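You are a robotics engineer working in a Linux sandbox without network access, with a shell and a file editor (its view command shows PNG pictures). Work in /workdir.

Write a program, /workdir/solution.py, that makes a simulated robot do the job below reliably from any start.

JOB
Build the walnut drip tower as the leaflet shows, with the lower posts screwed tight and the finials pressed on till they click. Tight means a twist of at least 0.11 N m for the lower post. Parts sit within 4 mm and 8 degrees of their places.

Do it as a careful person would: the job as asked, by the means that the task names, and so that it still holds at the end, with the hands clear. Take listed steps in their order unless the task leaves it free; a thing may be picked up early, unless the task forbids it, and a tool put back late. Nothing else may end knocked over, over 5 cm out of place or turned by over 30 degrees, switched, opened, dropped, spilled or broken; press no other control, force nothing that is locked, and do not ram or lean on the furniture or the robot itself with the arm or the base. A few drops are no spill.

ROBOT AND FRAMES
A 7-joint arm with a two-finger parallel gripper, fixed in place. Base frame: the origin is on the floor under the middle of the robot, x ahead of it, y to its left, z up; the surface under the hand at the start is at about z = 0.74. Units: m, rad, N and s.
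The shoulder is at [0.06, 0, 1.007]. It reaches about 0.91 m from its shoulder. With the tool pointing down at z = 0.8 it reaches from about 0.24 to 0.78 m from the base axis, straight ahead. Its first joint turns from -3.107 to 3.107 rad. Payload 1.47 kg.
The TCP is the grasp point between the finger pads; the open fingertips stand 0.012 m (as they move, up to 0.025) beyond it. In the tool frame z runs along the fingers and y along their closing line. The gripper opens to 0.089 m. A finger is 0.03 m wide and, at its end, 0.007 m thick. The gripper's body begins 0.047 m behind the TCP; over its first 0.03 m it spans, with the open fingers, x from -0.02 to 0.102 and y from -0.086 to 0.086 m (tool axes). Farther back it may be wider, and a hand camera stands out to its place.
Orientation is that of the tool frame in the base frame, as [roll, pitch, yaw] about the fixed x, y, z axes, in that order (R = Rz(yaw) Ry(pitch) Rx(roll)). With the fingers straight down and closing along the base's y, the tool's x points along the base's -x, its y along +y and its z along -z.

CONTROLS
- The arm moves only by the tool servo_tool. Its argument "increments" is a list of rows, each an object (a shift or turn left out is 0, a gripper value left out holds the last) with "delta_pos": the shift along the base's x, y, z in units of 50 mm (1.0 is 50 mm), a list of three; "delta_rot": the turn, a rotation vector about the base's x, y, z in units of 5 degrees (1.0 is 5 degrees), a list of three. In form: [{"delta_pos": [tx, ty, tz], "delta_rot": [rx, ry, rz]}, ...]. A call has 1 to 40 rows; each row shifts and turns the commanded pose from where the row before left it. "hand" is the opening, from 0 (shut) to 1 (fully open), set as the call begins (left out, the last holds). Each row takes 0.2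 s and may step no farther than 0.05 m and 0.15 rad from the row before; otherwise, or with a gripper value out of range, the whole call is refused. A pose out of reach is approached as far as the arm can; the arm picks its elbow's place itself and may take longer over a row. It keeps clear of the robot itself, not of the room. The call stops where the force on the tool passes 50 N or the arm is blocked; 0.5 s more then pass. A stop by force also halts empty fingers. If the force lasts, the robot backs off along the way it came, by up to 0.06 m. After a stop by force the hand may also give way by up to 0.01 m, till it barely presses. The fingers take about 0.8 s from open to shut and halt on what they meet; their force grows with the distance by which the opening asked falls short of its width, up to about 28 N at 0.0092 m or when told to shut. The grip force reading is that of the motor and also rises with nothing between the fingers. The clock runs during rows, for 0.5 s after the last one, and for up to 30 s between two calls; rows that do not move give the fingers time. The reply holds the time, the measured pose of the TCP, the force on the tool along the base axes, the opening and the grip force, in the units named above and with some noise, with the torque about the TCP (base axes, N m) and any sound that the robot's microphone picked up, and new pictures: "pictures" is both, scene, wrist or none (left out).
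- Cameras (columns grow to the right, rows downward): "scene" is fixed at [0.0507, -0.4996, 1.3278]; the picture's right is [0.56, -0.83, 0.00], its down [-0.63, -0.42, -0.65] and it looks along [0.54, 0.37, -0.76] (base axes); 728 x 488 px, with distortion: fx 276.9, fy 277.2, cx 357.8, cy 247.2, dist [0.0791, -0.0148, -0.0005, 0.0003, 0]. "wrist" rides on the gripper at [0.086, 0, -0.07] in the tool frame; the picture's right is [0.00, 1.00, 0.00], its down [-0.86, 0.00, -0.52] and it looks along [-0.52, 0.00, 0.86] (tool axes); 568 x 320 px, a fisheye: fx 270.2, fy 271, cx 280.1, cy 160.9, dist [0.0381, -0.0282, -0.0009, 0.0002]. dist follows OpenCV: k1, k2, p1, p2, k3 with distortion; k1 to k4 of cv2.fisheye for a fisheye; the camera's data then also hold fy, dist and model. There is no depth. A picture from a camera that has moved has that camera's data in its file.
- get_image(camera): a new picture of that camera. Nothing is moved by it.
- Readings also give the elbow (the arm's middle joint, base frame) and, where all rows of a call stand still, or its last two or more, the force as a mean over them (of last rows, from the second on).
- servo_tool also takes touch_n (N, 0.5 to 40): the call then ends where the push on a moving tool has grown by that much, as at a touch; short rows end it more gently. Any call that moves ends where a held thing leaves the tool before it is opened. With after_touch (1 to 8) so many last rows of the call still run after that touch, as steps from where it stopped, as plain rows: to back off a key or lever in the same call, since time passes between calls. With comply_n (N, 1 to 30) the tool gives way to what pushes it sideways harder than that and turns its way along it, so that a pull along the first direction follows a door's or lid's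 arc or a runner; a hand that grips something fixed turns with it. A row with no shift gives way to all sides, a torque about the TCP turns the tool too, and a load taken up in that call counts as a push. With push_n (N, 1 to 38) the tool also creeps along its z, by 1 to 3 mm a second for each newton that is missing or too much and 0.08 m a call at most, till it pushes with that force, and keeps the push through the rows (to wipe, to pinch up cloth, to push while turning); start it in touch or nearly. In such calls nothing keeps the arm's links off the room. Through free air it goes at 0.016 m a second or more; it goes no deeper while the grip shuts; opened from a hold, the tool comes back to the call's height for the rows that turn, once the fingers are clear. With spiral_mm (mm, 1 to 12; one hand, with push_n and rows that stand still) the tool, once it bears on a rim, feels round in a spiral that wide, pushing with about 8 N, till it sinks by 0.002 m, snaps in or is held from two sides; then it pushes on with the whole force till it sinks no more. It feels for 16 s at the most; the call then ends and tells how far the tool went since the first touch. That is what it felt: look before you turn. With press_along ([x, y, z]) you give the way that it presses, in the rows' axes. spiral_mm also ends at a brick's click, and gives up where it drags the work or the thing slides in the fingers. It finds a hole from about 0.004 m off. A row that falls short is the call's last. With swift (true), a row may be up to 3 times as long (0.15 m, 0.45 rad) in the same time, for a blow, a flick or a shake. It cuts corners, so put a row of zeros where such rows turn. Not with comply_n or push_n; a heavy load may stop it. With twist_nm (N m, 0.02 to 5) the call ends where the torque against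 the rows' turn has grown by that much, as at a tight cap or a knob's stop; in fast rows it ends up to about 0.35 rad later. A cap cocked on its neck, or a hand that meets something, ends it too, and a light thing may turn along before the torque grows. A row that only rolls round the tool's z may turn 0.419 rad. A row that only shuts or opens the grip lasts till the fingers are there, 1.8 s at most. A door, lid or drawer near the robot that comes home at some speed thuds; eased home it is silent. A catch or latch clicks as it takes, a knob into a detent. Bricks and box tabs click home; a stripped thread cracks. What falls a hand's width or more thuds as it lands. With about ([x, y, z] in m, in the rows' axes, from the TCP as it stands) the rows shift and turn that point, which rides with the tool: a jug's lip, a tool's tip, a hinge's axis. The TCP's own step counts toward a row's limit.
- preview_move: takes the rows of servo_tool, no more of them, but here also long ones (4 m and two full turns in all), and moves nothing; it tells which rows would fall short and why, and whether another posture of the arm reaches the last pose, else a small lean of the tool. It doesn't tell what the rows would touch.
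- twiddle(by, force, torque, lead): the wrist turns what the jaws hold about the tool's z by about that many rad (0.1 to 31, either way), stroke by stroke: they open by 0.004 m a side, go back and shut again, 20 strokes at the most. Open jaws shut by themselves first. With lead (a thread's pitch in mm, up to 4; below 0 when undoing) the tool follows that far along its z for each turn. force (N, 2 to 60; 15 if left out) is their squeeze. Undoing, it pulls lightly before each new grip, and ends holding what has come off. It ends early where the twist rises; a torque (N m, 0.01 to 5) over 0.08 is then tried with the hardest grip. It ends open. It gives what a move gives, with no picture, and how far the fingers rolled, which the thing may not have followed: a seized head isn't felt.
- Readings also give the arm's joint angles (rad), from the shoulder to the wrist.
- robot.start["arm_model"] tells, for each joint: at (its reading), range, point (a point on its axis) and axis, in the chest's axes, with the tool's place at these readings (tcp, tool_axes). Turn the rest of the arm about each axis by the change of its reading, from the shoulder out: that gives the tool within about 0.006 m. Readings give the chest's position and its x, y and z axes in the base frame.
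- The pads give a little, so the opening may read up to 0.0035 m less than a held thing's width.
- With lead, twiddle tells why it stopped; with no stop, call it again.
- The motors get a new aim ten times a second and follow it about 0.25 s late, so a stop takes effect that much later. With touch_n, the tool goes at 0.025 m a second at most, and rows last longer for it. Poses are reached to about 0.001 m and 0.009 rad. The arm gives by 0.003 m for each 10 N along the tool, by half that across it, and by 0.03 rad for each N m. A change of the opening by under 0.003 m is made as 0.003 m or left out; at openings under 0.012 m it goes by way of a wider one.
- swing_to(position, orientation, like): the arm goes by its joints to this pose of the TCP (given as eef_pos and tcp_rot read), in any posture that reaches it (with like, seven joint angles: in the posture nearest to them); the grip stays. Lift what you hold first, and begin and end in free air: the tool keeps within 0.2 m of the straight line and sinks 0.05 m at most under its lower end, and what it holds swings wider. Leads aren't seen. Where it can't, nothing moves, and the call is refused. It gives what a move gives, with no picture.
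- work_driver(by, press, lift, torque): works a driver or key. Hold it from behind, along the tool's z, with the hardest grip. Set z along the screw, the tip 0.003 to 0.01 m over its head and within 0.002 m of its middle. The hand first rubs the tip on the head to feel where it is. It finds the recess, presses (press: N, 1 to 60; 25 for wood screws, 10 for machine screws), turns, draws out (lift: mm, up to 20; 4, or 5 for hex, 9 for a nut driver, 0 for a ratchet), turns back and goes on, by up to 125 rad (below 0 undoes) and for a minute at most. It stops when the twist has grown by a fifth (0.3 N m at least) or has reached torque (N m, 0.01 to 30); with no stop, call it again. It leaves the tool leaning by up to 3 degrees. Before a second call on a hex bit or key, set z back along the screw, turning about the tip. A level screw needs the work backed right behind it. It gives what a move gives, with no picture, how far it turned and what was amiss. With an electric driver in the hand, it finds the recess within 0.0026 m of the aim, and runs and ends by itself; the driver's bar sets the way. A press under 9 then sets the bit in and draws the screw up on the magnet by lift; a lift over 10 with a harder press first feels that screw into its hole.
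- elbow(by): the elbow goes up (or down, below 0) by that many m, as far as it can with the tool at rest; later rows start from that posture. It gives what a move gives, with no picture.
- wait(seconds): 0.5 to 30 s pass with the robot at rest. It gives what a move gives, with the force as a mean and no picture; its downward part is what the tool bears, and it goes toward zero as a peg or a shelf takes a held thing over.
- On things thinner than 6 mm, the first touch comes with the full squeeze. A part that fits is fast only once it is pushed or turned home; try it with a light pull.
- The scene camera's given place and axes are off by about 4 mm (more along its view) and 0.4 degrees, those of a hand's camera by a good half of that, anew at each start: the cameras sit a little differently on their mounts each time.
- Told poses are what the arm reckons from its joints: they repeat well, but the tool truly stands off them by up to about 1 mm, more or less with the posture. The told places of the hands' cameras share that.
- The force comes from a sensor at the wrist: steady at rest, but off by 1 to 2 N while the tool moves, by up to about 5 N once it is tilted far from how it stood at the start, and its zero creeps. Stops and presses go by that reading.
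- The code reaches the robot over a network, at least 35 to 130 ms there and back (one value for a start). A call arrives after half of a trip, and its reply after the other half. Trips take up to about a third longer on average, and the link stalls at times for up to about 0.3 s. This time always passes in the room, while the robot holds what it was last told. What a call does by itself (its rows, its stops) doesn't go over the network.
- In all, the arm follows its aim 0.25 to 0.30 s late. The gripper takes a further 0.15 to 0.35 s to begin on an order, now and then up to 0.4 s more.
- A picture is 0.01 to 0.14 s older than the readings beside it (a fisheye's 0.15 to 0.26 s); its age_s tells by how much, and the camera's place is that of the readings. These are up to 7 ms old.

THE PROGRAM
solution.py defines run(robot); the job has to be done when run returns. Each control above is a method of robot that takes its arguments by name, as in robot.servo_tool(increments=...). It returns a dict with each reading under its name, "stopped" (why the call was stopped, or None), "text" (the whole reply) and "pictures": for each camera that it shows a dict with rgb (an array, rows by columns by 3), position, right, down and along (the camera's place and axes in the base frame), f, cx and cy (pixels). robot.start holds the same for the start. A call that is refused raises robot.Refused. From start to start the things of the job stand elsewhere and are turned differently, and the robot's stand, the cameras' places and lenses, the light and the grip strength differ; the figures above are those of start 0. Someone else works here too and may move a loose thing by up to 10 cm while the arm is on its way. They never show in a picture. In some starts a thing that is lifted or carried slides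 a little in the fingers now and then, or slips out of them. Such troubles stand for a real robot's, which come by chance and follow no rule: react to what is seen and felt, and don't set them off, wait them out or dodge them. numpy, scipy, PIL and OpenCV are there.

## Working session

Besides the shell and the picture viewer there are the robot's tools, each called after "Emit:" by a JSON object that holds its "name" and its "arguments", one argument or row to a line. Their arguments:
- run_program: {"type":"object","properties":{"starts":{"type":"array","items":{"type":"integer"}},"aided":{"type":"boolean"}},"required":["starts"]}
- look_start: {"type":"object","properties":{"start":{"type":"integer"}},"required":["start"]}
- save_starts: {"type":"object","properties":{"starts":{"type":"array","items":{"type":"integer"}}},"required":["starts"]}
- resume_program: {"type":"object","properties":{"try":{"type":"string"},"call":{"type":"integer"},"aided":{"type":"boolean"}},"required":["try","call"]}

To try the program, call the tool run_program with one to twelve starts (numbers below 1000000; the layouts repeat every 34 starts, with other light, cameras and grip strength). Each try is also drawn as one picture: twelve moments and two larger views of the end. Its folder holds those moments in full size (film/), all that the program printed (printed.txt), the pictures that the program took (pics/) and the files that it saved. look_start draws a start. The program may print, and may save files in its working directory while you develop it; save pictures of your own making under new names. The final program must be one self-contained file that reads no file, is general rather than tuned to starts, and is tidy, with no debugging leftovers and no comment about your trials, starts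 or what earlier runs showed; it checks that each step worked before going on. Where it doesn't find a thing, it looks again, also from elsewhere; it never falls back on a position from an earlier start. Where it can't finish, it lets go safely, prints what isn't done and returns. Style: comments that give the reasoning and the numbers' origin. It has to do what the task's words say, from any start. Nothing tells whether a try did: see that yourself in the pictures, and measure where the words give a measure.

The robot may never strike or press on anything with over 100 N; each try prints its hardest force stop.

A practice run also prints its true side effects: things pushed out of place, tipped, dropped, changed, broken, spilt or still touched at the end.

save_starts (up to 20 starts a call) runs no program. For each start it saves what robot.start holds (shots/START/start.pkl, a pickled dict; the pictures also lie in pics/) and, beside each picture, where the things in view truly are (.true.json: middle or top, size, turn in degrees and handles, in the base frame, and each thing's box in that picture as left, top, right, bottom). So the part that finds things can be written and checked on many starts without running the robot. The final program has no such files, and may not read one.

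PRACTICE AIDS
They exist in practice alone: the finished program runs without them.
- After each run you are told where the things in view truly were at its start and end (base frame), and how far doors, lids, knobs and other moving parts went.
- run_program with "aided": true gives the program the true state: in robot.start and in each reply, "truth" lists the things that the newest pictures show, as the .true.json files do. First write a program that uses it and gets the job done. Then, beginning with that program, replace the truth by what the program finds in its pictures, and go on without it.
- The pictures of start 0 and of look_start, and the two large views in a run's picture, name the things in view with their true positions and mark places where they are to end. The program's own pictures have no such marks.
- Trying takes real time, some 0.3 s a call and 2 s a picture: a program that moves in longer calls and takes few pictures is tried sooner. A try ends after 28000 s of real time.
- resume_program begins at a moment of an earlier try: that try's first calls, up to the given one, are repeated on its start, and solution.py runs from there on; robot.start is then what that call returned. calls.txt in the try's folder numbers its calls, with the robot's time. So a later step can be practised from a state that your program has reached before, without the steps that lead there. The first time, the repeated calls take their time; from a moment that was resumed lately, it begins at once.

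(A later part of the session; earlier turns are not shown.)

Emit:
{"name": "run_program", "arguments": {
  "starts": [135,136,137,138,139,140,141,142,143,144,145,146]
}}

```text
start 135: the program ran to its end; ended at 1026 s after 444 calls; force stops 0; side effects: none; picture: runs/040_start135/film.png
truly, at the start (base frame, m): walnut tower base middle [0.533, -0.109, 0.754], turned 140.0 degrees; upper post middle [0.617, 0.136, 0.82], turned -90.0 degrees; tower shelf middle [0.594, -0.375, 0.758], turned -90.0 degrees; white seat ring middle [0.434, -0.305, 0.754], turned -90.0 degrees; upper post middle [0.617, 0.081, 0.82], turned -90.0 degrees; tower shelf middle [0.512, -0.375, 0.758], turned -90.0 degrees; white seat ring middle [0.434, -0.38, 0.754], turned -90.0 degrees; drip carafe middle [0.54, 0.272, 0.796], turned 97.0 degrees; carafe cover middle [0.432, 0.271, 0.753], turned -90.0 degrees; brew glass middle [0.476, 0.066, 0.793], turned -67.0 degrees; stone filter middle [0.507, 0.179, 0.775], turned 169.0 degrees; shower dish middle [0.32, -0.044, 0.748], turned 135.0 degrees; drip valve middle [0.376, -0.584, 0.764], turned -147.0 degrees; water glass middle [0.351, 0.273, 0.794], turned -57.0 degrees; tower lid middle [0.347, -0.384, 0.76], turned -126.0 degrees; lower post middle [0.617, 0.291, 0.824], turned -90.0 degrees
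truly, at the end (base frame, m): walnut tower base middle [0.534, -0.11, 0.754], turned 139.0 degrees; upper post middle [0.589, -0.157, 0.964], turned -123.0 degrees; tower shelf middle [0.534, -0.109, 0.885], turned -41.0 degrees; white seat ring middle [0.534, -0.11, 1.028], turned -63.0 degrees; upper post middle [0.479, -0.063, 0.964], turned -109.0 degrees; tower shelf middle [0.534, -0.11, 1.023], turned -40.0 degrees; white seat ring middle [0.534, -0.109, 0.89], turned -50.0 degrees; drip carafe middle [0.536, -0.111, 0.808], turned 56.0 degrees; carafe cover middle [0.536, -0.111, 0.858], turned -64.0 degrees; brew glass middle [0.534, -0.108, 0.921], turned -86.0 degrees; stone filter middle [0.534, -0.109, 0.931], turned 136.0 degrees; shower dish middle [0.534, -0.109, 0.97], turned 124.0 degrees; drip valve middle [0.535, -0.11, 1.02], turned -98.0 degrees; water glass middle [0.535, -0.11, 1.073], turned -113.0 degrees; tower lid middle [0.535, -0.11, 1.128], turned -84.0 degrees; lower post middle [0.588, -0.157, 0.837], turned -148.0 degrees

start 136: the program ran to its end; ended at 1336 s after 577 calls; force stops 0; side effects: none; picture: runs/040_start136/film.png
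truly, at the start (base frame, m): walnut tower base middle [0.454, -0.121, 0.754], turned -158.0 degrees; upper post middle [0.556, 0.085, 0.82], turned -90.0 degrees; tower shelf middle [0.544, -0.425, 0.758], turned -90.0 degrees; white seat ring middle [0.384, -0.355, 0.754], turned -90.0 degrees; upper post middle [0.556, 0.03, 0.82], turned -90.0 degrees; tower shelf middle [0.462, -0.425, 0.758], turned -90.0 degrees; white seat ring middle [0.384, -0.43, 0.754], turned -90.0 degrees; drip carafe middle [0.466, 0.205, 0.796], turned -90.0 degrees; carafe cover middle [0.371, 0.22, 0.753], turned -90.0 degrees; brew glass middle [0.421, 0.038, 0.793], turned 109.0 degrees; stone filter middle [0.339, 0.101, 0.775], turned 156.0 degrees; shower dish middle [0.254, -0.095, 0.748], turned 44.0 degrees; drip valve middle [0.337, -0.6, 0.754], turned 111.0 degrees; water glass middle [0.28, 0.211, 0.794], turned 5.0 degrees; tower lid middle [0.308, -0.4, 0.76], turned -90.0 degrees; lower post middle [0.556, 0.24, 0.824], turned -90.0 degrees
truly, at the end (base frame, m): walnut tower base middle [0.452, -0.12, 0.754], turned -157.0 degrees; upper post middle [0.386, -0.148, 0.964], turned -128.0 degrees; tower shelf middle [0.452, -0.12, 0.885], turned 23.0 degrees; white seat ring middle [0.452, -0.119, 1.028], turned -54.0 degrees; upper post middle [0.519, -0.092, 0.964], turned -113.0 degrees; tower shelf middle [0.453, -0.12, 1.023], turned 22.0 degrees; white seat ring middle [0.452, -0.12, 0.89], turned -59.0 degrees; drip carafe middle [0.453, -0.12, 0.808], turned -135.0 degrees; carafe cover middle [0.453, -0.12, 0.858], turned -150.0 degrees; brew glass middle [0.452, -0.119, 0.921], turned 82.0 degrees; stone filter middle [0.451, -0.119, 0.931], turned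 118.0 degrees; shower dish middle [0.452, -0.119, 0.97], turned 74.0 degrees; drip valve middle [0.453, -0.119, 1.02], turned 64.0 degrees; water glass middle [0.453, -0.12, 1.073], turned -55.0 degrees; tower lid middle [0.454, -0.12, 1.128], turned -45.0 degrees; lower post middle [0.386, -0.148, 0.837], turned -152.0 degrees
Step 7: the brew glass has slipped out of the fingers.
Step 12: the shelf has slipped out of the fingers.

start 137: the program ran to its end; ended at 1493 s after 584 calls; force stops 0; side effects: none; picture: runs/040_start137/film.png
truly, at the start (base frame, m): walnut tower base middle [0.442, 0.314, 0.754], turned -36.0 degrees; upper post middle [0.368, 0.559, 0.82], turned -45.0 degrees; tower shelf middle [0.721, 0.19, 0.758], turned -45.0 degrees; white seat ring middle [0.558, 0.127, 0.754], turned -45.0 degrees; upper post middle [0.407, 0.52, 0.82], turned -45.0 degrees; tower shelf middle [0.663, 0.132, 0.758], turned -45.0 degrees; white seat ring middle [0.611, 0.074, 0.754], turned -45.0 degrees; drip carafe middle [0.22, 0.581, 0.796], turned -45.0 degrees; carafe cover middle [0.247, 0.47, 0.753], turned -125.0 degrees; brew glass middle [0.352, 0.454, 0.793], turned 14.0 degrees; stone filter middle [0.074, 0.479, 0.775], turned 124.0 degrees; shower dish middle [0.298, 0.272, 0.748], turned -39.0 degrees; drip valve middle [0.674, -0.056, 0.77], turned -134.0 degrees; water glass middle [0.137, 0.434, 0.794], turned -45.0 degrees; tower lid middle [0.536, 0.041, 0.76], turned -45.0 degrees; lower post middle [0.259, 0.669, 0.824], turned -45.0 degrees
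truly, at the end (base frame, m): walnut tower base middle [0.442, 0.314, 0.754], turned -37.0 degrees; upper post middle [0.5, 0.271, 0.964], turned -74.0 degrees; tower shelf middle [0.442, 0.315, 0.885], turned -37.0 degrees; white seat ring middle [0.558, 0.127, 0.754], turned -45.0 degrees; upper post middle [0.384, 0.357, 0.964], turned -52.0 degrees; tower shelf middle [0.442, 0.314, 1.023], turned -37.0 degrees; white seat ring middle [0.442, 0.314, 0.89], turned -16.0 degrees; drip carafe middle [0.441, 0.314, 0.808], turned -97.0 degrees; carafe cover middle [0.441, 0.315, 0.858], turned -154.0 degrees; brew glass middle [0.443, 0.315, 0.921], turned -45.0 degrees; stone filter middle [0.443, 0.314, 0.931], turned 72.0 degrees; shower dish middle [0.443, 0.315, 0.97], turned -83.0 degrees; drip valve middle [0.674, -0.056, 0.77], turned -134.0 degrees; water glass middle [0.137, 0.434, 0.794], turned -45.0 degrees; tower lid middle [0.536, 0.041, 0.76], turned -45.0 degrees; lower post middle [0.5, 0.271, 0.837], turned -105.0 degrees
Step 13: the finial isn't where it was.
Step 14: the finial can't be grasped where it is.
Step 14: the finial can't be grasped where it is.
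Step 14: the finial can't be grasped where it is.
Step 14: the finial can't be grasped where it is.
Step 14: no finial is to be seen.
Step 14: no finial is to be seen.
Giving up: the finial could not be set in place. Not in place: finial, seat ring, drip valve, water glass, lid

start 138: the program ran to its end; ended at 1631 s after 614 calls; force stops 0; side effects: none; picture: runs/040_start138/film.png
truly, at the start (base frame, m): walnut tower base middle [0.538, 0.004, 0.754], turned -75.0 degrees; upper post middle [0.621, 0.24, 0.82], turned -90.0 degrees; tower shelf middle [0.594, -0.275, 0.758], turned -90.0 degrees; white seat ring middle [0.434, -0.205, 0.754], turned -90.0 degrees; upper post middle [0.621, 0.185, 0.82], turned -90.0 degrees; tower shelf middle [0.512, -0.275, 0.758], turned -90.0 degrees; white seat ring middle [0.434, -0.28, 0.754], turned -90.0 degrees; drip carafe middle [0.53, 0.359, 0.796], turned -90.0 degrees; carafe cover middle [0.435, 0.374, 0.753], turned -90.0 degrees; brew glass middle [0.408, 0.009, 0.787], turned -8.0 degrees; stone filter middle [0.448, 0.255, 0.775], turned -177.0 degrees; shower dish middle [0.356, 0.102, 0.748], turned -71.0 degrees; drip valve middle [0.45, -0.497, 0.764], turned -160.0 degrees; water glass middle [0.345, 0.28, 0.794], turned -114.0 degrees; tower lid middle [0.351, -0.271, 0.76], turned 90.0 degrees; lower post middle [0.619, 0.395, 0.824], turned -90.0 degrees
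truly, at the end (base frame, m): walnut tower base middle [0.538, 0.004, 0.754], turned -75.0 degrees; upper post middle [0.621, 0.24, 0.82], turned -90.0 degrees; tower shelf middle [0.539, 0.004, 0.885], turned -75.0 degrees; white seat ring middle [0.332, 0.49, 0.748], turned 12.0 degrees; upper post middle [0.621, 0.185, 0.82], turned -90.0 degrees; tower shelf middle [0.512, -0.275, 0.758], turned -90.0 degrees; white seat ring middle [0.546, 0.027, 0.898], turned -101.0 degrees; drip carafe middle [0.539, 0.004, 0.808], turned -142.0 degrees; carafe cover middle [0.538, 0.003, 0.858], turned -172.0 degrees; brew glass middle [0.408, 0.009, 0.787], turned -8.0 degrees; stone filter middle [0.448, 0.255, 0.775], turned -177.0 degrees; shower dish middle [0.356, 0.102, 0.748], turned -71.0 degrees; drip valve middle [0.45, -0.497, 0.764], turned -160.0 degrees; water glass middle [0.345, 0.28, 0.794], turned -114.0 degrees; tower lid middle [0.351, -0.271, 0.76], turned 90.0 degrees; lower post middle [0.519, 0.073, 0.837], turned -123.0 degrees
Step 1: the lower post has slipped and is barely held.
Step 6: the seat ring has slipped out of the fingers.
Step 6: the seat ring isn't where it was.
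Step 6: the seat ring isn't where it was.
Step 6: the seat ring isn't where it was.
Step 6: the seat ring doesn't go into its place.
Step 6: the seat ring doesn't go into its place.
Step 6: the seat ring doesn't go into its place.
Step 6: the seat ring doesn't go into its place.
Step 6: the seat ring doesn't go into its place.
Step 6: the seat ring doesn't go into its place.
Giving up: the seat ring could not be set in place. Not in place: seat ring, brew glass, stone filter, shower dish, upper post, upper post, shelf, finial, finial, seat ring, drip valve, water glass, lid

start 139: the program ran to its end; ended at 1076 s after 452 calls; force stops 0; side effects: none; picture: runs/040_start139/film.png
truly, at the start (base frame, m): walnut tower base middle [0.524, 0.226, 0.754], turned -78.0 degrees; upper post middle [0.449, 0.462, 0.82], turned -57.0 degrees; tower shelf middle [0.791, 0.119, 0.758], turned -45.0 degrees; white seat ring middle [0.629, 0.056, 0.754], turned -45.0 degrees; upper post middle [0.479, 0.416, 0.82], turned -57.0 degrees; tower shelf middle [0.733, 0.062, 0.758], turned -45.0 degrees; white seat ring middle [0.673, -0.076, 0.754], turned -125.0 degrees; drip carafe middle [0.308, 0.514, 0.796], turned -57.0 degrees; carafe cover middle [0.22, 0.475, 0.753], turned -57.0 degrees; brew glass middle [0.379, 0.134, 0.787], turned -171.0 degrees; stone filter middle [0.287, 0.399, 0.775], turned -57.0 degrees; shower dish middle [0.285, 0.289, 0.754], turned 16.0 degrees; drip valve middle [0.776, -0.109, 0.77], turned 177.0 degrees; water glass middle [0.14, 0.352, 0.788], turned 157.0 degrees; tower lid middle [0.595, -0.035, 0.76], turned 126.0 degrees; lower post middle [0.364, 0.592, 0.824], turned -57.0 degrees
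truly, at the end (base frame, m): walnut tower base middle [0.524, 0.226, 0.754], turned -79.0 degrees; upper post middle [0.538, 0.155, 0.964], turned -91.0 degrees; tower shelf middle [0.524, 0.226, 0.885], turned 101.0 degrees; white seat ring middle [0.524, 0.226, 1.028], turned 70.0 degrees; upper post middle [0.51, 0.296, 0.964], turned -69.0 degrees; tower shelf middle [0.524, 0.225, 1.023], turned 102.0 degrees; white seat ring middle [0.524, 0.226, 0.89], turned -91.0 degrees; drip carafe middle [0.524, 0.226, 0.808], turned -83.0 degrees; carafe cover middle [0.524, 0.226, 0.858], turned -121.0 degrees; brew glass middle [0.523, 0.226, 0.921], turned -167.0 degrees; stone filter middle [0.523, 0.226, 0.931], turned -90.0 degrees; shower dish middle [0.523, 0.226, 0.97], turned -71.0 degrees; drip valve middle [0.524, 0.226, 1.02], turned -148.0 degrees; water glass middle [0.524, 0.226, 1.073], turned 108.0 degrees; tower lid middle [0.525, 0.227, 1.128], turned 152.0 degrees; lower post middle [0.538, 0.155, 0.837], turned -108.0 degrees

start 140: the program ran to its end; ended at 1023 s after 449 calls; force stops 0; side effects: none; picture: runs/040_start140/film.png
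truly, at the start (base frame, m): walnut tower base middle [0.53, -0.158, 0.754], turned 111.0 degrees; upper post middle [0.606, 0.085, 0.82], turned -90.0 degrees; tower shelf middle [0.594, -0.425, 0.758], turned -90.0 degrees; white seat ring middle [0.434, -0.355, 0.754], turned -90.0 degrees; upper post middle [0.606, 0.03, 0.82], turned -90.0 degrees; tower shelf middle [0.512, -0.425, 0.758], turned -90.0 degrees; white seat ring middle [0.434, -0.43, 0.754], turned -90.0 degrees; drip carafe middle [0.516, 0.205, 0.796], turned -90.0 degrees; carafe cover middle [0.421, 0.22, 0.753], turned -90.0 degrees; brew glass middle [0.476, 0.021, 0.793], turned 98.0 degrees; stone filter middle [0.436, 0.12, 0.775], turned -90.0 degrees; shower dish middle [0.38, -0.151, 0.748], turned 12.0 degrees; drip valve middle [0.415, -0.576, 0.77], turned -153.0 degrees; water glass middle [0.342, 0.212, 0.794], turned 91.0 degrees; tower lid middle [0.35, -0.382, 0.76], turned -30.0 degrees; lower post middle [0.606, 0.24, 0.824], turned -90.0 degrees
truly, at the end (base frame, m): walnut tower base middle [0.53, -0.158, 0.754], turned 111.0 degrees; tower shelf middle [0.53, -0.158, 0.885], turned -69.0 degrees; white seat ring middle [0.53, -0.158, 1.028], turned -59.0 degrees; upper post middle [0.504, -0.091, 0.964], turned -99.0 degrees; tower shelf middle [0.53, -0.158, 1.023], turned -69.0 degrees; white seat ring middle [0.53, -0.158, 0.89], turned -59.0 degrees; drip carafe middle [0.531, -0.158, 0.808], turned -130.0 degrees; brew glass middle [0.53, -0.158, 0.921], turned 81.0 degrees; stone filter middle [0.53, -0.157, 0.931], turned -121.0 degrees; shower dish middle [0.53, -0.158, 0.97], turned 26.0 degrees; drip valve middle [0.531, -0.158, 1.02], turned -110.0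 degrees; water glass middle [0.531, -0.158, 1.073], turned 37.0 degrees; tower lid middle [0.532, -0.158, 1.128], turned 5.0 degrees; lower post middle [0.504, -0.091, 0.837], turned -115.0 degrees; brass finial middle [0.556, -0.226, 1.04], turned 46.0 degrees; brass finial middle [0.504, -0.091, 1.04], turned 1.0 degrees

start 141: the program ran to its end; ended at 1140 s after 504 calls; force stops 0; side effects: none; picture: runs/040_start141/film.png
truly, at the start (base frame, m): walnut tower base middle [0.437, -0.05, 0.754], turned 24.0 degrees; upper post middle [0.537, 0.188, 0.82], turned -89.0 degrees; tower shelf middle [0.544, -0.325, 0.758], turned -90.0 degrees; white seat ring middle [0.299, -0.368, 0.754], turned -175.0 degrees; upper post middle [0.537, 0.133, 0.82], turned -89.0 degrees; tower shelf middle [0.462, -0.325, 0.758], turned -90.0 degrees; white seat ring middle [0.384, -0.33, 0.754], turned -90.0 degrees; drip carafe middle [0.445, 0.306, 0.796], turned -89.0 degrees; carafe cover middle [0.272, 0.333, 0.753], turned -8.0 degrees; brew glass middle [0.321, 0.133, 0.793], turned -87.0 degrees; stone filter middle [0.362, 0.251, 0.775], turned 11.0 degrees; shower dish middle [0.271, 0.03, 0.748], turned 76.0 degrees; drip valve middle [0.339, -0.466, 0.77], turned -104.0 degrees; water glass middle [0.284, 0.259, 0.794], turned -89.0 degrees; tower lid middle [0.3, -0.269, 0.76], turned -147.0 degrees; lower post middle [0.534, 0.343, 0.824], turned -89.0 degrees
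truly, at the end (base frame, m): walnut tower base middle [0.438, -0.049, 0.754], turned 24.0 degrees; upper post middle [0.372, -0.078, 0.964], turned -125.0 degrees; tower shelf middle [0.437, -0.049, 0.885], turned 24.0 degrees; white seat ring middle [0.438, -0.049, 1.028], turned -127.0 degrees; upper post middle [0.503, -0.019, 0.964], turned -110.0 degrees; tower shelf middle [0.438, -0.049, 1.023], turned 24.0 degrees; white seat ring middle [0.437, -0.049, 0.89], turned -49.0 degrees; drip carafe middle [0.437, -0.049, 0.808], turned -133.0 degrees; carafe cover middle [0.436, -0.049, 0.858], turned -141.0 degrees; brew glass middle [0.438, -0.049, 0.921], turned -123.0 degrees; stone filter middle [0.439, -0.049, 0.931], turned -115.0 degrees; shower dish middle [0.438, -0.049, 0.97], turned 63.0 degrees; drip valve middle [0.438, -0.049, 1.02], turned -50.0 degrees; water glass middle [0.438, -0.049, 1.073], turned -148.0 degrees; tower lid middle [0.439, -0.049, 1.128], turned -100.0 degrees; lower post middle [0.372, -0.078, 0.837], turned -143.0 degrees
Step 4: the carafe cover needs another grasp.
Step 13: the finial isn't where it was.

start 142: the program ran to its end; ended at 1074 s after 478 calls; force stops 0; side effects: none; picture: runs/040_start142/film.png
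truly, at the start (base frame, m): walnut tower base middle [0.53, 0.314, 0.754], turned 38.0 degrees; upper post middle [0.403, 0.525, 0.82], turned -44.0 degrees; tower shelf middle [0.756, 0.155, 0.758], turned -45.0 degrees; white seat ring middle [0.593, 0.091, 0.754], turned -45.0 degrees; upper post middle [0.442, 0.487, 0.82], turned -44.0 degrees; tower shelf middle [0.698, 0.097, 0.758], turned -45.0 degrees; white seat ring middle [0.646, 0.038, 0.754], turned -45.0 degrees; drip carafe middle [0.254, 0.544, 0.796], turned -44.0 degrees; carafe cover middle [0.177, 0.486, 0.753], turned -44.0 degrees; brew glass middle [0.369, 0.187, 0.787], turned -173.0 degrees; stone filter middle [0.306, 0.428, 0.775], turned 168.0 degrees; shower dish middle [0.23, 0.327, 0.754], turned 80.0 degrees; drip valve middle [0.783, -0.139, 0.764], turned -80.0 degrees; water glass middle [0.128, 0.416, 0.794], turned -172.0 degrees; tower lid middle [0.55, 0.017, 0.76], turned -75.0 degrees; lower post middle [0.291, 0.633, 0.824], turned -44.0 degrees
truly, at the end (base frame, m): walnut tower base middle [0.53, 0.314, 0.754], turned 38.0 degrees; upper post middle [0.473, 0.27, 0.964], turned -74.0 degrees; tower shelf middle [0.53, 0.313, 0.885], turned 38.0 degrees; white seat ring middle [0.53, 0.314, 1.028], turned 9.0 degrees; upper post middle [0.587, 0.358, 0.964], turned -63.0 degrees; tower shelf middle [0.53, 0.314, 1.023], turned 38.0 degrees; white seat ring middle [0.53, 0.313, 0.89], turned -17.0 degrees; drip carafe middle [0.531, 0.314, 0.808], turned -82.0 degrees; carafe cover middle [0.531, 0.314, 0.858], turned -96.0 degrees; brew glass middle [0.53, 0.313, 0.921], turned -165.0 degrees; stone filter middle [0.53, 0.313, 0.931], turned 138.0 degrees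; shower dish middle [0.53, 0.314, 0.97], turned -9.0 degrees; drip valve middle [0.53, 0.314, 1.02], turned -35.0 degrees; water glass middle [0.531, 0.314, 1.073], turned 137.0 degrees; tower lid middle [0.532, 0.315, 1.128], turned -45.0 degrees; lower post middle [0.473, 0.27, 0.837], turned -98.0 degrees
Step 9: the shower dish has slipped out of the fingers.

start 143: the program ran to its end; ended at 1090 s after 475 calls; force stops 0; side effects: none; picture: runs/040_start143/film.png
truly, at the start (base frame, m): walnut tower base middle [0.532, -0.149, 0.754], turned 170.0 degrees; upper post middle [0.606, 0.135, 0.82], turned -90.0 degrees; tower shelf middle [0.594, -0.375, 0.758], turned -90.0 degrees; white seat ring middle [0.385, -0.309, 0.754], turned 3.0 degrees; upper post middle [0.606, 0.08, 0.82], turned -90.0 degrees; tower shelf middle [0.512, -0.375, 0.758], turned -90.0 degrees; white seat ring middle [0.434, -0.38, 0.754], turned -90.0 degrees; drip carafe middle [0.516, 0.255, 0.796], turned -90.0 degrees; carafe cover middle [0.421, 0.27, 0.753], turned -90.0 degrees; brew glass middle [0.483, 0.073, 0.793], turned -40.0 degrees; stone filter middle [0.436, 0.17, 0.775], turned -90.0 degrees; shower dish middle [0.33, -0.01, 0.748], turned -47.0 degrees; drip valve middle [0.4, -0.548, 0.764], turned -11.0 degrees; water glass middle [0.354, 0.21, 0.794], turned -90.0 degrees; tower lid middle [0.354, -0.464, 0.76], turned -15.0 degrees; lower post middle [0.606, 0.29, 0.824], turned -90.0 degrees
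truly, at the end (base frame, m): walnut tower base middle [0.532, -0.149, 0.754], turned 170.0 degrees; upper post middle [0.603, -0.161, 0.964], turned -122.0 degrees; tower shelf middle [0.532, -0.15, 0.885], turned -10.0 degrees; white seat ring middle [0.532, -0.149, 1.028], turned 32.0 degrees; upper post middle [0.461, -0.137, 0.964], turned -115.0 degrees; tower shelf middle [0.532, -0.149, 1.023], turned -9.0 degrees; white seat ring middle [0.532, -0.149, 0.89], turned -61.0 degrees; drip carafe middle [0.533, -0.149, 0.808], turned -138.0 degrees; carafe cover middle [0.534, -0.149, 0.858], turned -167.0 degrees; brew glass middle [0.532, -0.15, 0.921], turned -65.0 degrees; stone filter middle [0.532, -0.149, 0.931], turned -129.0 degrees; shower dish middle [0.532, -0.149, 0.97], turned -131.0 degrees; drip valve middle [0.532, -0.149, 1.02], turned 32.0 degrees; water glass middle [0.533, -0.149, 1.073], turned -145.0 degrees; tower lid middle [0.534, -0.149, 1.128], turned 28.0 degrees; lower post middle [0.603, -0.161, 0.837], turned -148.0 degrees
Step 12: the shelf has slipped out of the fingers.

start 144: the program ran to its end; ended at 1040 s after 467 calls; force stops 0; side effects: none; picture: runs/040_start144/film.png
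truly, at the start (base frame, m): walnut tower base middle [0.421, -0.131, 0.754], turned 7.0 degrees; upper post middle [0.556, 0.085, 0.82], turned -90.0 degrees; tower shelf middle [0.544, -0.425, 0.758], turned -90.0 degrees; white seat ring middle [0.384, -0.355, 0.754], turned -90.0 degrees; upper post middle [0.555, 0.03, 0.82], turned -90.0 degrees; tower shelf middle [0.462, -0.425, 0.758], turned -90.0 degrees; white seat ring middle [0.324, -0.475, 0.754], turned -88.0 degrees; drip carafe middle [0.466, 0.205, 0.796], turned -90.0 degrees; carafe cover middle [0.371, 0.22, 0.753], turned -90.0 degrees; brew glass middle [0.47, 0.027, 0.793], turned 24.0 degrees; stone filter middle [0.394, 0.109, 0.775], turned -176.0 degrees; shower dish middle [0.27, -0.065, 0.748], turned 171.0 degrees; drip valve middle [0.395, -0.57, 0.77], turned 157.0 degrees; water glass middle [0.29, 0.106, 0.794], turned 101.0 degrees; tower lid middle [0.308, -0.4, 0.76], turned -90.0 degrees; lower post middle [0.556, 0.24, 0.824], turned -90.0 degrees
truly, at the end (base frame, m): walnut tower base middle [0.422, -0.132, 0.754], turned 8.0 degrees; upper post middle [0.35, -0.141, 0.964], turned -136.0 degrees; tower shelf middle [0.422, -0.131, 0.885], turned 8.0 degrees; white seat ring middle [0.422, -0.131, 1.028], turned -54.0 degrees; upper post middle [0.493, -0.122, 0.964], turned -105.0 degrees; tower shelf middle [0.422, -0.131, 1.023], turned 8.0 degrees; white seat ring middle [0.422, -0.131, 0.89], turned -46.0 degrees; drip carafe middle [0.422, -0.132, 0.808], turned -143.0 degrees; carafe cover middle [0.422, -0.131, 0.858], turned -157.0 degrees; brew glass middle [0.422, -0.131, 0.921], turned 20.0 degrees; stone filter middle [0.422, -0.13, 0.931], turned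 137.0 degrees; shower dish middle [0.422, -0.131, 0.97], turned 144.0 degrees; drip valve middle [0.423, -0.131, 1.02], turned -169.0 degrees; water glass middle [0.423, -0.131, 1.073], turned 56.0 degrees; tower lid middle [0.423, -0.132, 1.128], turned -52.0 degrees; lower post middle [0.35, -0.141, 0.837], turned -152.0 degrees
Step 14: the finial needs another grasp.

start 145: the program ran to its end; ended at 1100 s after 473 calls; force stops 0; side effects: none; picture: runs/040_start145/film.png
truly, at the start (base frame, m): walnut tower base middle [0.493, -0.184, 0.754], turned 77.0 degrees; upper post middle [0.549, 0.042, 0.82], turned -89.0 degrees; tower shelf middle [0.544, -0.475, 0.758], turned -90.0 degrees; white seat ring middle [0.291, -0.555, 0.754], turned 41.0 degrees; upper post middle [0.55, -0.013, 0.82], turned -89.0 degrees; tower shelf middle [0.462, -0.475, 0.758], turned -90.0 degrees; white seat ring middle [0.384, -0.48, 0.754], turned -90.0 degrees; drip carafe middle [0.458, 0.161, 0.796], turned -89.0 degrees; carafe cover middle [0.316, 0.157, 0.753], turned 176.0 degrees; brew glass middle [0.431, -0.02, 0.793], turned -90.0 degrees; stone filter middle [0.379, 0.075, 0.775], turned -89.0 degrees; shower dish middle [0.296, -0.155, 0.748], turned 7.0 degrees; drip valve middle [0.368, -0.615, 0.77], turned 92.0 degrees; water glass middle [0.272, 0.075, 0.794], turned -21.0 degrees; tower lid middle [0.308, -0.45, 0.76], turned -90.0 degrees; lower post middle [0.548, 0.197, 0.824], turned -89.0 degrees
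truly, at the end (base frame, m): walnut tower base middle [0.491, -0.182, 0.754], turned 78.0 degrees; upper post middle [0.477, -0.253, 0.964], turned -138.0 degrees; tower shelf middle [0.491, -0.183, 0.885], turned -101.0 degrees; white seat ring middle [0.491, -0.183, 0.89], turned 88.0 degrees; upper post middle [0.506, -0.112, 0.964], turned -101.0 degrees; tower shelf middle [0.491, -0.183, 1.023], turned -102.0 degrees; white seat ring middle [0.491, -0.183, 1.028], turned -55.0 degrees; drip carafe middle [0.492, -0.183, 0.808], turned -153.0 degrees; carafe cover middle [0.492, -0.184, 0.858], turned 104.0 degrees; brew glass middle [0.491, -0.183, 0.921], turned -109.0 degrees; stone filter middle [0.491, -0.182, 0.931], turned -130.0 degrees; shower dish middle [0.491, -0.184, 0.97], turned 18.0 degrees; drip valve middle [0.491, -0.183, 1.02], turned 125.0 degrees; water glass middle [0.492, -0.184, 1.073], turned -70.0 degrees; tower lid middle [0.492, -0.184, 1.128], turned -57.0 degrees; lower post middle [0.477, -0.253, 0.837], turned -157.0 degrees

start 146: the program ran to its end; ended at 1074 s after 483 calls; force stops 0; side effects: none; picture: runs/040_start146/film.png
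truly, at the start (base frame, m): walnut tower base middle [0.484, -0.119, 0.754], turned -167.0 degrees; upper post middle [0.614, 0.083, 0.82], turned -88.0 degrees; tower shelf middle [0.594, -0.425, 0.758], turned -90.0 degrees; white seat ring middle [0.341, -0.473, 0.754], turned 92.0 degrees; upper post middle [0.616, 0.028, 0.82], turned -88.0 degrees; tower shelf middle [0.512, -0.425, 0.758], turned -90.0 degrees; white seat ring middle [0.434, -0.43, 0.754], turned -90.0 degrees; drip carafe middle [0.519, 0.199, 0.796], turned -88.0 degrees; carafe cover middle [0.423, 0.21, 0.753], turned -88.0 degrees; brew glass middle [0.552, 0.023, 0.793], turned -179.0 degrees; stone filter middle [0.533, 0.113, 0.775], turned -145.0 degrees; shower dish middle [0.314, -0.123, 0.748], turned 145.0 degrees; drip valve middle [0.432, -0.642, 0.764], turned -116.0 degrees; water glass middle [0.359, 0.148, 0.794], turned -88.0 degrees; tower lid middle [0.358, -0.4, 0.76], turned -90.0 degrees; lower post middle [0.607, 0.238, 0.824], turned -88.0 degrees
truly, at the end (base frame, m): walnut tower base middle [0.485, -0.119, 0.754], turned -166.0 degrees; upper post middle [0.415, -0.136, 0.964], turned -127.0 degrees; tower shelf middle [0.484, -0.118, 0.885], turned 13.0 degrees; white seat ring middle [0.486, -0.119, 1.028], turned 152.0 degrees; upper post middle [0.555, -0.102, 0.964], turned -97.0 degrees; tower shelf middle [0.486, -0.119, 1.023], turned 13.0 degrees; white seat ring middle [0.484, -0.118, 0.89], turned -52.0 degrees; drip carafe middle [0.486, -0.118, 0.808], turned -127.0 degrees; carafe cover middle [0.485, -0.119, 0.858], turned -135.0 degrees; brew glass middle [0.485, -0.118, 0.921], turned 164.0 degrees; stone filter middle [0.485, -0.118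, 0.931], turned -178.0 degrees; shower dish middle [0.485, -0.118, 0.97], turned -179.0 degrees; drip valve middle [0.486, -0.119, 1.02], turned -73.0 degrees; water glass middle [0.487, -0.119, 1.073], turned -129.0 degrees; tower lid middle [0.487, -0.12, 1.128], turned -54.0 degrees; lower post middle [0.415, -0.136, 0.837], turned -153.0 degrees
```

```bash
cd /workdir; cat /tmp/mg.py; ls runs/040_start137/pics | grep png | wc -l; ls runs/040_start138/pics | grep png | wc -l; ls runs/040_start137/pics | grep png | tr '\n' ' ' | cut -c1-3000; grep -n "finial" runs/028_start103/trace.txt | cut -c1-170
```

```text
import sys,glob,cv2,numpy as np,os
run,a,b=sys.argv[1],int(sys.argv[2]),int(sys.argv[3]); s=float(sys.argv[4]) if len(sys.argv)>4 else .7; cols=int(1900/(568*s))
fs=[f for f in sorted(glob.glob(f'/workdir/runs/{run}/pics/*_wrist.png'),key=lambda f:int(os.path.basename(f).split('_')[0])) if a<=int(os.path.basename(f).split('_')[0])<=b]
ims=[]
for f in fs:
    im=cv2.resize(cv2.imread(f),None,fx=s,fy=s,interpolation=cv2.INTER_AREA); cv2.putText(im,os.path.basename(f).split('_')[0],(3,16),0,.6,(0,255,255),2); ims.append(im)
while len(ims)%cols: ims.append(ims[0]*0)
cv2.imwrite('/workdir/v/a.png',np.vstack([np.hstack(ims[k:k+cols]) for k in range(0,len(ims),cols)]))
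190
196
000_scene.png 000_wrist.png 005_wrist.png 007_wrist.png 010_wrist.png 013_wrist.png 016_wrist.png 020_wrist.png 022_wrist.png 026_wrist.png 029_wrist.png 033_wrist.png 035_wrist.png 039_wrist.png 042_wrist.png 044_wrist.png 048_wrist.png 054_wrist.png 058_wrist.png 062_wrist.png 066_wrist.png 068_wrist.png 074_wrist.png 078_wrist.png 087_wrist.png 089_wrist.png 092_wrist.png 102_wrist.png 104_wrist.png 106_wrist.png 108_wrist.png 114_wrist.png 117_wrist.png 130_wrist.png 132_wrist.png 135_wrist.png 137_wrist.png 142_wrist.png 146_wrist.png 154_wrist.png 156_wrist.png 160_wrist.png 162_wrist.png 167_wrist.png 170_wrist.png 179_wrist.png 181_wrist.png 184_wrist.png 186_wrist.png 191_wrist.png 195_wrist.png 203_wrist.png 205_wrist.png 207_wrist.png 209_wrist.png 215_wrist.png 218_wrist.png 225_wrist.png 227_wrist.png 229_wrist.png 231_wrist.png 237_wrist.png 240_wrist.png 247_wrist.png 249_wrist.png 253_wrist.png 255_wrist.png 260_wrist.png 263_wrist.png 270_wrist.png 273_wrist.png 275_wrist.png 277_wrist.png 282_wrist.png 285_wrist.png 292_wrist.png 294_wrist.png 297_wrist.png 299_wrist.png 304_wrist.png 307_wrist.png 314_wrist.png 316_wrist.png 318_wrist.png 321_wrist.png 326_wrist.png 328_wrist.png 336_wrist.png 338_wrist.png 340_wrist.png 342_wrist.png 346_wrist.png 350_wrist.png 352_wrist.png 357_wrist.png 360_wrist.png 367_wrist.png 370_wrist.png 374_wrist.png 376_wrist.png 379_wrist.png 381_wrist.png 383_wrist.png 386_wrist.png 388_wrist.png 390_wrist.png 396_wrist.png 399_wrist.png 406_wrist.png 408_wrist.png 412_wrist.png 415_wrist.png 417_wrist.png 419_wrist.png 425_wrist.png 428_wrist.png 430_wrist.png 432_wrist.png 434_wrist.png 436_wrist.png 438_wrist.png 441_wrist.png 443_wrist.png 446_wrist.png 448_wrist.png 453_wrist.png 456_wrist.png 459_wrist.png 462_wrist.png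 464_wrist.png 470_wrist.png 473_wrist.png 475_wrist.png 477_wrist.png 479_wrist.png 482_wrist.png 484_wrist.png 487_wrist.png 490_wrist.png 493_wrist.png 495_wrist.png 500_wrist.png 503_wrist.png 505_wrist.png 508_wrist.png 511_wrist.png 516_wrist.png 519_wrist.png 521_wrist.png 523_wrist.png 525_wrist.png 527_wrist.png 529_wrist.png 531_wrist.png 533_wrist.png 536_wrist.png 538_wrist.png 544_wrist.png 547_wrist.png 549_wrist.png 551_wrist.png 553_wrist.png 558_wrist.png 561_wrist.png 563_wrist.png 565_wrist.png 567_wrist.png 570_wrist.png 572_wrist.png 574_wrist.png 576_wrist.png 579_wrist.png 581_wrist.png 586_wrist.png 589_wrist.png 592_wrist.png 595_wrist.png 597_wrist.png 601_wrist.png 603_wrist.png 605_wrist.png 607_wrist.png 609_wrist.png 611_wrist.png 614_wrist.png 616_wrist.png 619_wrist.png 621_wrist.png 626_wrist.png 630_wrist.png 
7:[36 83] shelf 0.82 | shelf 0.76 | seat ring 0.77 | seat ring 0.75 | lid 0.64 | carafe co 0.79 | shower di 0.57 | stone fil 0.53 | lower pos 0.48 | lower pos 0.42 | uppe
200:[303 816] ==== step 13 finial cpu 163 q3 0.11
201:[303 816] plan finial pick [ 7.5 38.2 -0. ] cost 3.12 4.22 at [914.7 138.7 751.9] tilt 0
202:[309 830]   remeasure finial 2 [-0.  -1.2 -0.5] tilt 0.5 r 0.78 z 740.8
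203:[309 830]   remeasure finial 1 [-0.   0.  -0.5] tilt 1.1 r 0.77 z 740.3
207:[315 839] PRINT Step 13: the finial has slipped out of the fingers.
208:[315 839] hunt finial [915.  137.5 785.5] cpu 166
209:[321 848]   remeasure finial 3 [-0.  -0.5  0.1] tilt 1.2 r 0.71 z 741.0
210:[321 848]   remeasure finial 3 None
211:[323 857]   close 1 finial [861.9 168.5 751.4] tilt 98 r 0.49 NOT TRUE
212:[323 857]   tracked finial [862.2 167.9 751.8] tilt 98 r 0.35 NOT TRUE
215:[346 901]   remeasure finial 10 None
216:[350 927]   close 1 finial [859.5 169.6 752.2] tilt 71 r 0.55 NOT TRUE
217:[350 927]   tracked finial [863.7 167.3 750.3] tilt 0 r 0.35 NOT TRUE
219:[350 927] ==== step 13 finial cpu 194 q3 -0.195
220:[350 927] plan finial pick [30. 32. -0.] cost 2.83 3.22 at [863.7 167.3 750.3] tilt 0
221:[354 936]   remeasure finial 2 [-0.1 -0.2  0.7] tilt 0.6 r 0.35 z 740.3
222:[354 936]   remeasure finial 1 [-0.4  0.   3.3] tilt 1.3 r 0.36 z 743.6
226:[360 945] PRINT Step 13: the fingers have missed the finial.
227:[360 945] hunt finial [863.6 167.1 750.7] cpu 197
228:[366 954]   remeasure finial 3 [ 0.2 -0.7  0.1] tilt 0.8 r 0.73 z 740.9
229:[366 954]   remeasure finial 3 None
230:[368 963]   close 1 finial [862.6 167.4 751.8] tilt 103 r 0.41 NOT TRUE
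231:[368 963]   tracked finial [862.7 166.8 752. ] tilt 98 r 0.28 NOT TRUE
235:[392 1008]   remeasure finial 10 None
236:[396 1032]   close 1 finial [861.2 168.5 750.2] tilt 90 r 0.42 NOT TRUE
237:[396 1032]   tracked finial [862.9 166.8 751.6] tilt 97 r 0.28 NOT TRUE
239:[396 1032] ==== step 13 finial cpu 222 q3 -0.236
240:[396 1032] plan finial pick [-127.5  -24.2    0.3] cost 1.43 2.39 at [811.  215.4 751.6] tilt 0
242:[406 1055]   remeasure finial 2 [-0.3 -0.6 -0.8] tilt 0.2 r 0.63 z 740.1
243:[406 1055]   remeasure finial 1 [ 1.1  1.4 -1.4] tilt 0.4 r 0.62 z 738.7
252:[427 1094] ==== step 14 finial cpu 231 q3 0.049
253:[427 1094] plan finial pick [-23.1  45.8   0. ] cost 1.71 2.93 at [862.9 166.8 751.6] tilt 97
255:[433 1112]   remeasure finial 2 [-0.6  0.2 -0.4] tilt 93.4 r 0.47 z 751.9
256:[433 1112]   remeasure finial 1 [ 0.2 -0.2 -1.6] tilt 93.3 r 0.52 z 750.3
264:[448 1145]   remeasure finial 1 [ 1.   0.2 -2.5] tilt 97.1 r 0.58 z 755.0
265:[449 1147] PRINT Step 14: the finial was laid down to be taken anew.
266:[449 1147] hunt finial [210.2 547.8 756.2] cpu 245
268:[453 1154]   remeasure finial 2 None
269:[462 1178]   close 3 finial [211.7 548.3 758.6] tilt 32 r 0.50 NOT TRUE
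270:[462 1178]   tracked finial [208.6 548.4 757.6] tilt 8 r 0.35 NOT TRUE
276:[488 1225]   remeasure finial 10 None
281:[502 1268]   close 3 finial [210.4 548.1 757.5] tilt 94 r 0.52 NOT TRUE
282:[502 1268]   tracked finial [210.3 548.5 756.8] tilt 97 r 0.62 NOT TRUE
284:[502 1268] ==== step 14 finial cpu 272 q3 0.461
285:[502 1268] plan finial pick [-179.9    7.3    0. ] cost 2.01 3.95 at [210.3 548.5 756.8] tilt 97
288:[508 1283]   remeasure finial 2 [-0.4  0.   0.5] tilt 98.1 r 0.53 z 758.7
289:[508 1283]   remeasure finial 1 [ 1.2 -0.1 -2.7] tilt 98.1 r 0.61 z 756.0
```

View /workdir/runs/040_start137/film.png

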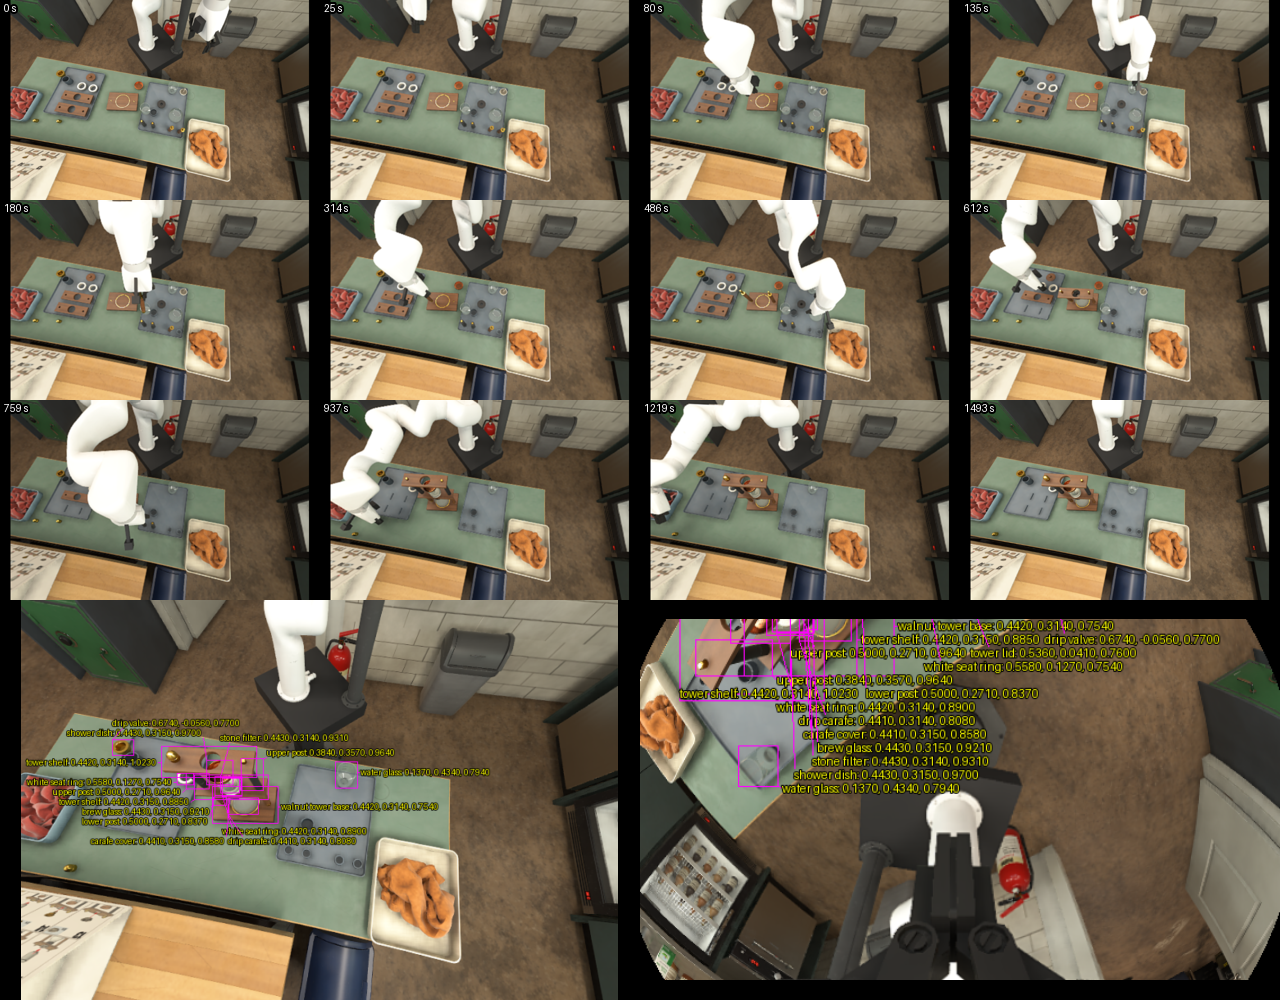

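```bash
cd /workdir; python3 /tmp/mg.py 040_start137 336 436 0.66; cat runs/040_start137/pics/340_wrist.json | head -c 900
```

```text
{"position": [0.5317, 0.2212, 1.111], "right": [-0.7279, -0.6857, 0.0035], "down": [-0.5046, 0.5391, 0.6744], "along": [-0.4644, 0.4891, -0.7384], "f": 270.2, "cx": 280.1, "cy": 160.9, "fy": 271.0, "dist": [0.0381, -0.0282, -0.0009, 0.0002], "model": "fisheye", "age_s": 0.193}
```

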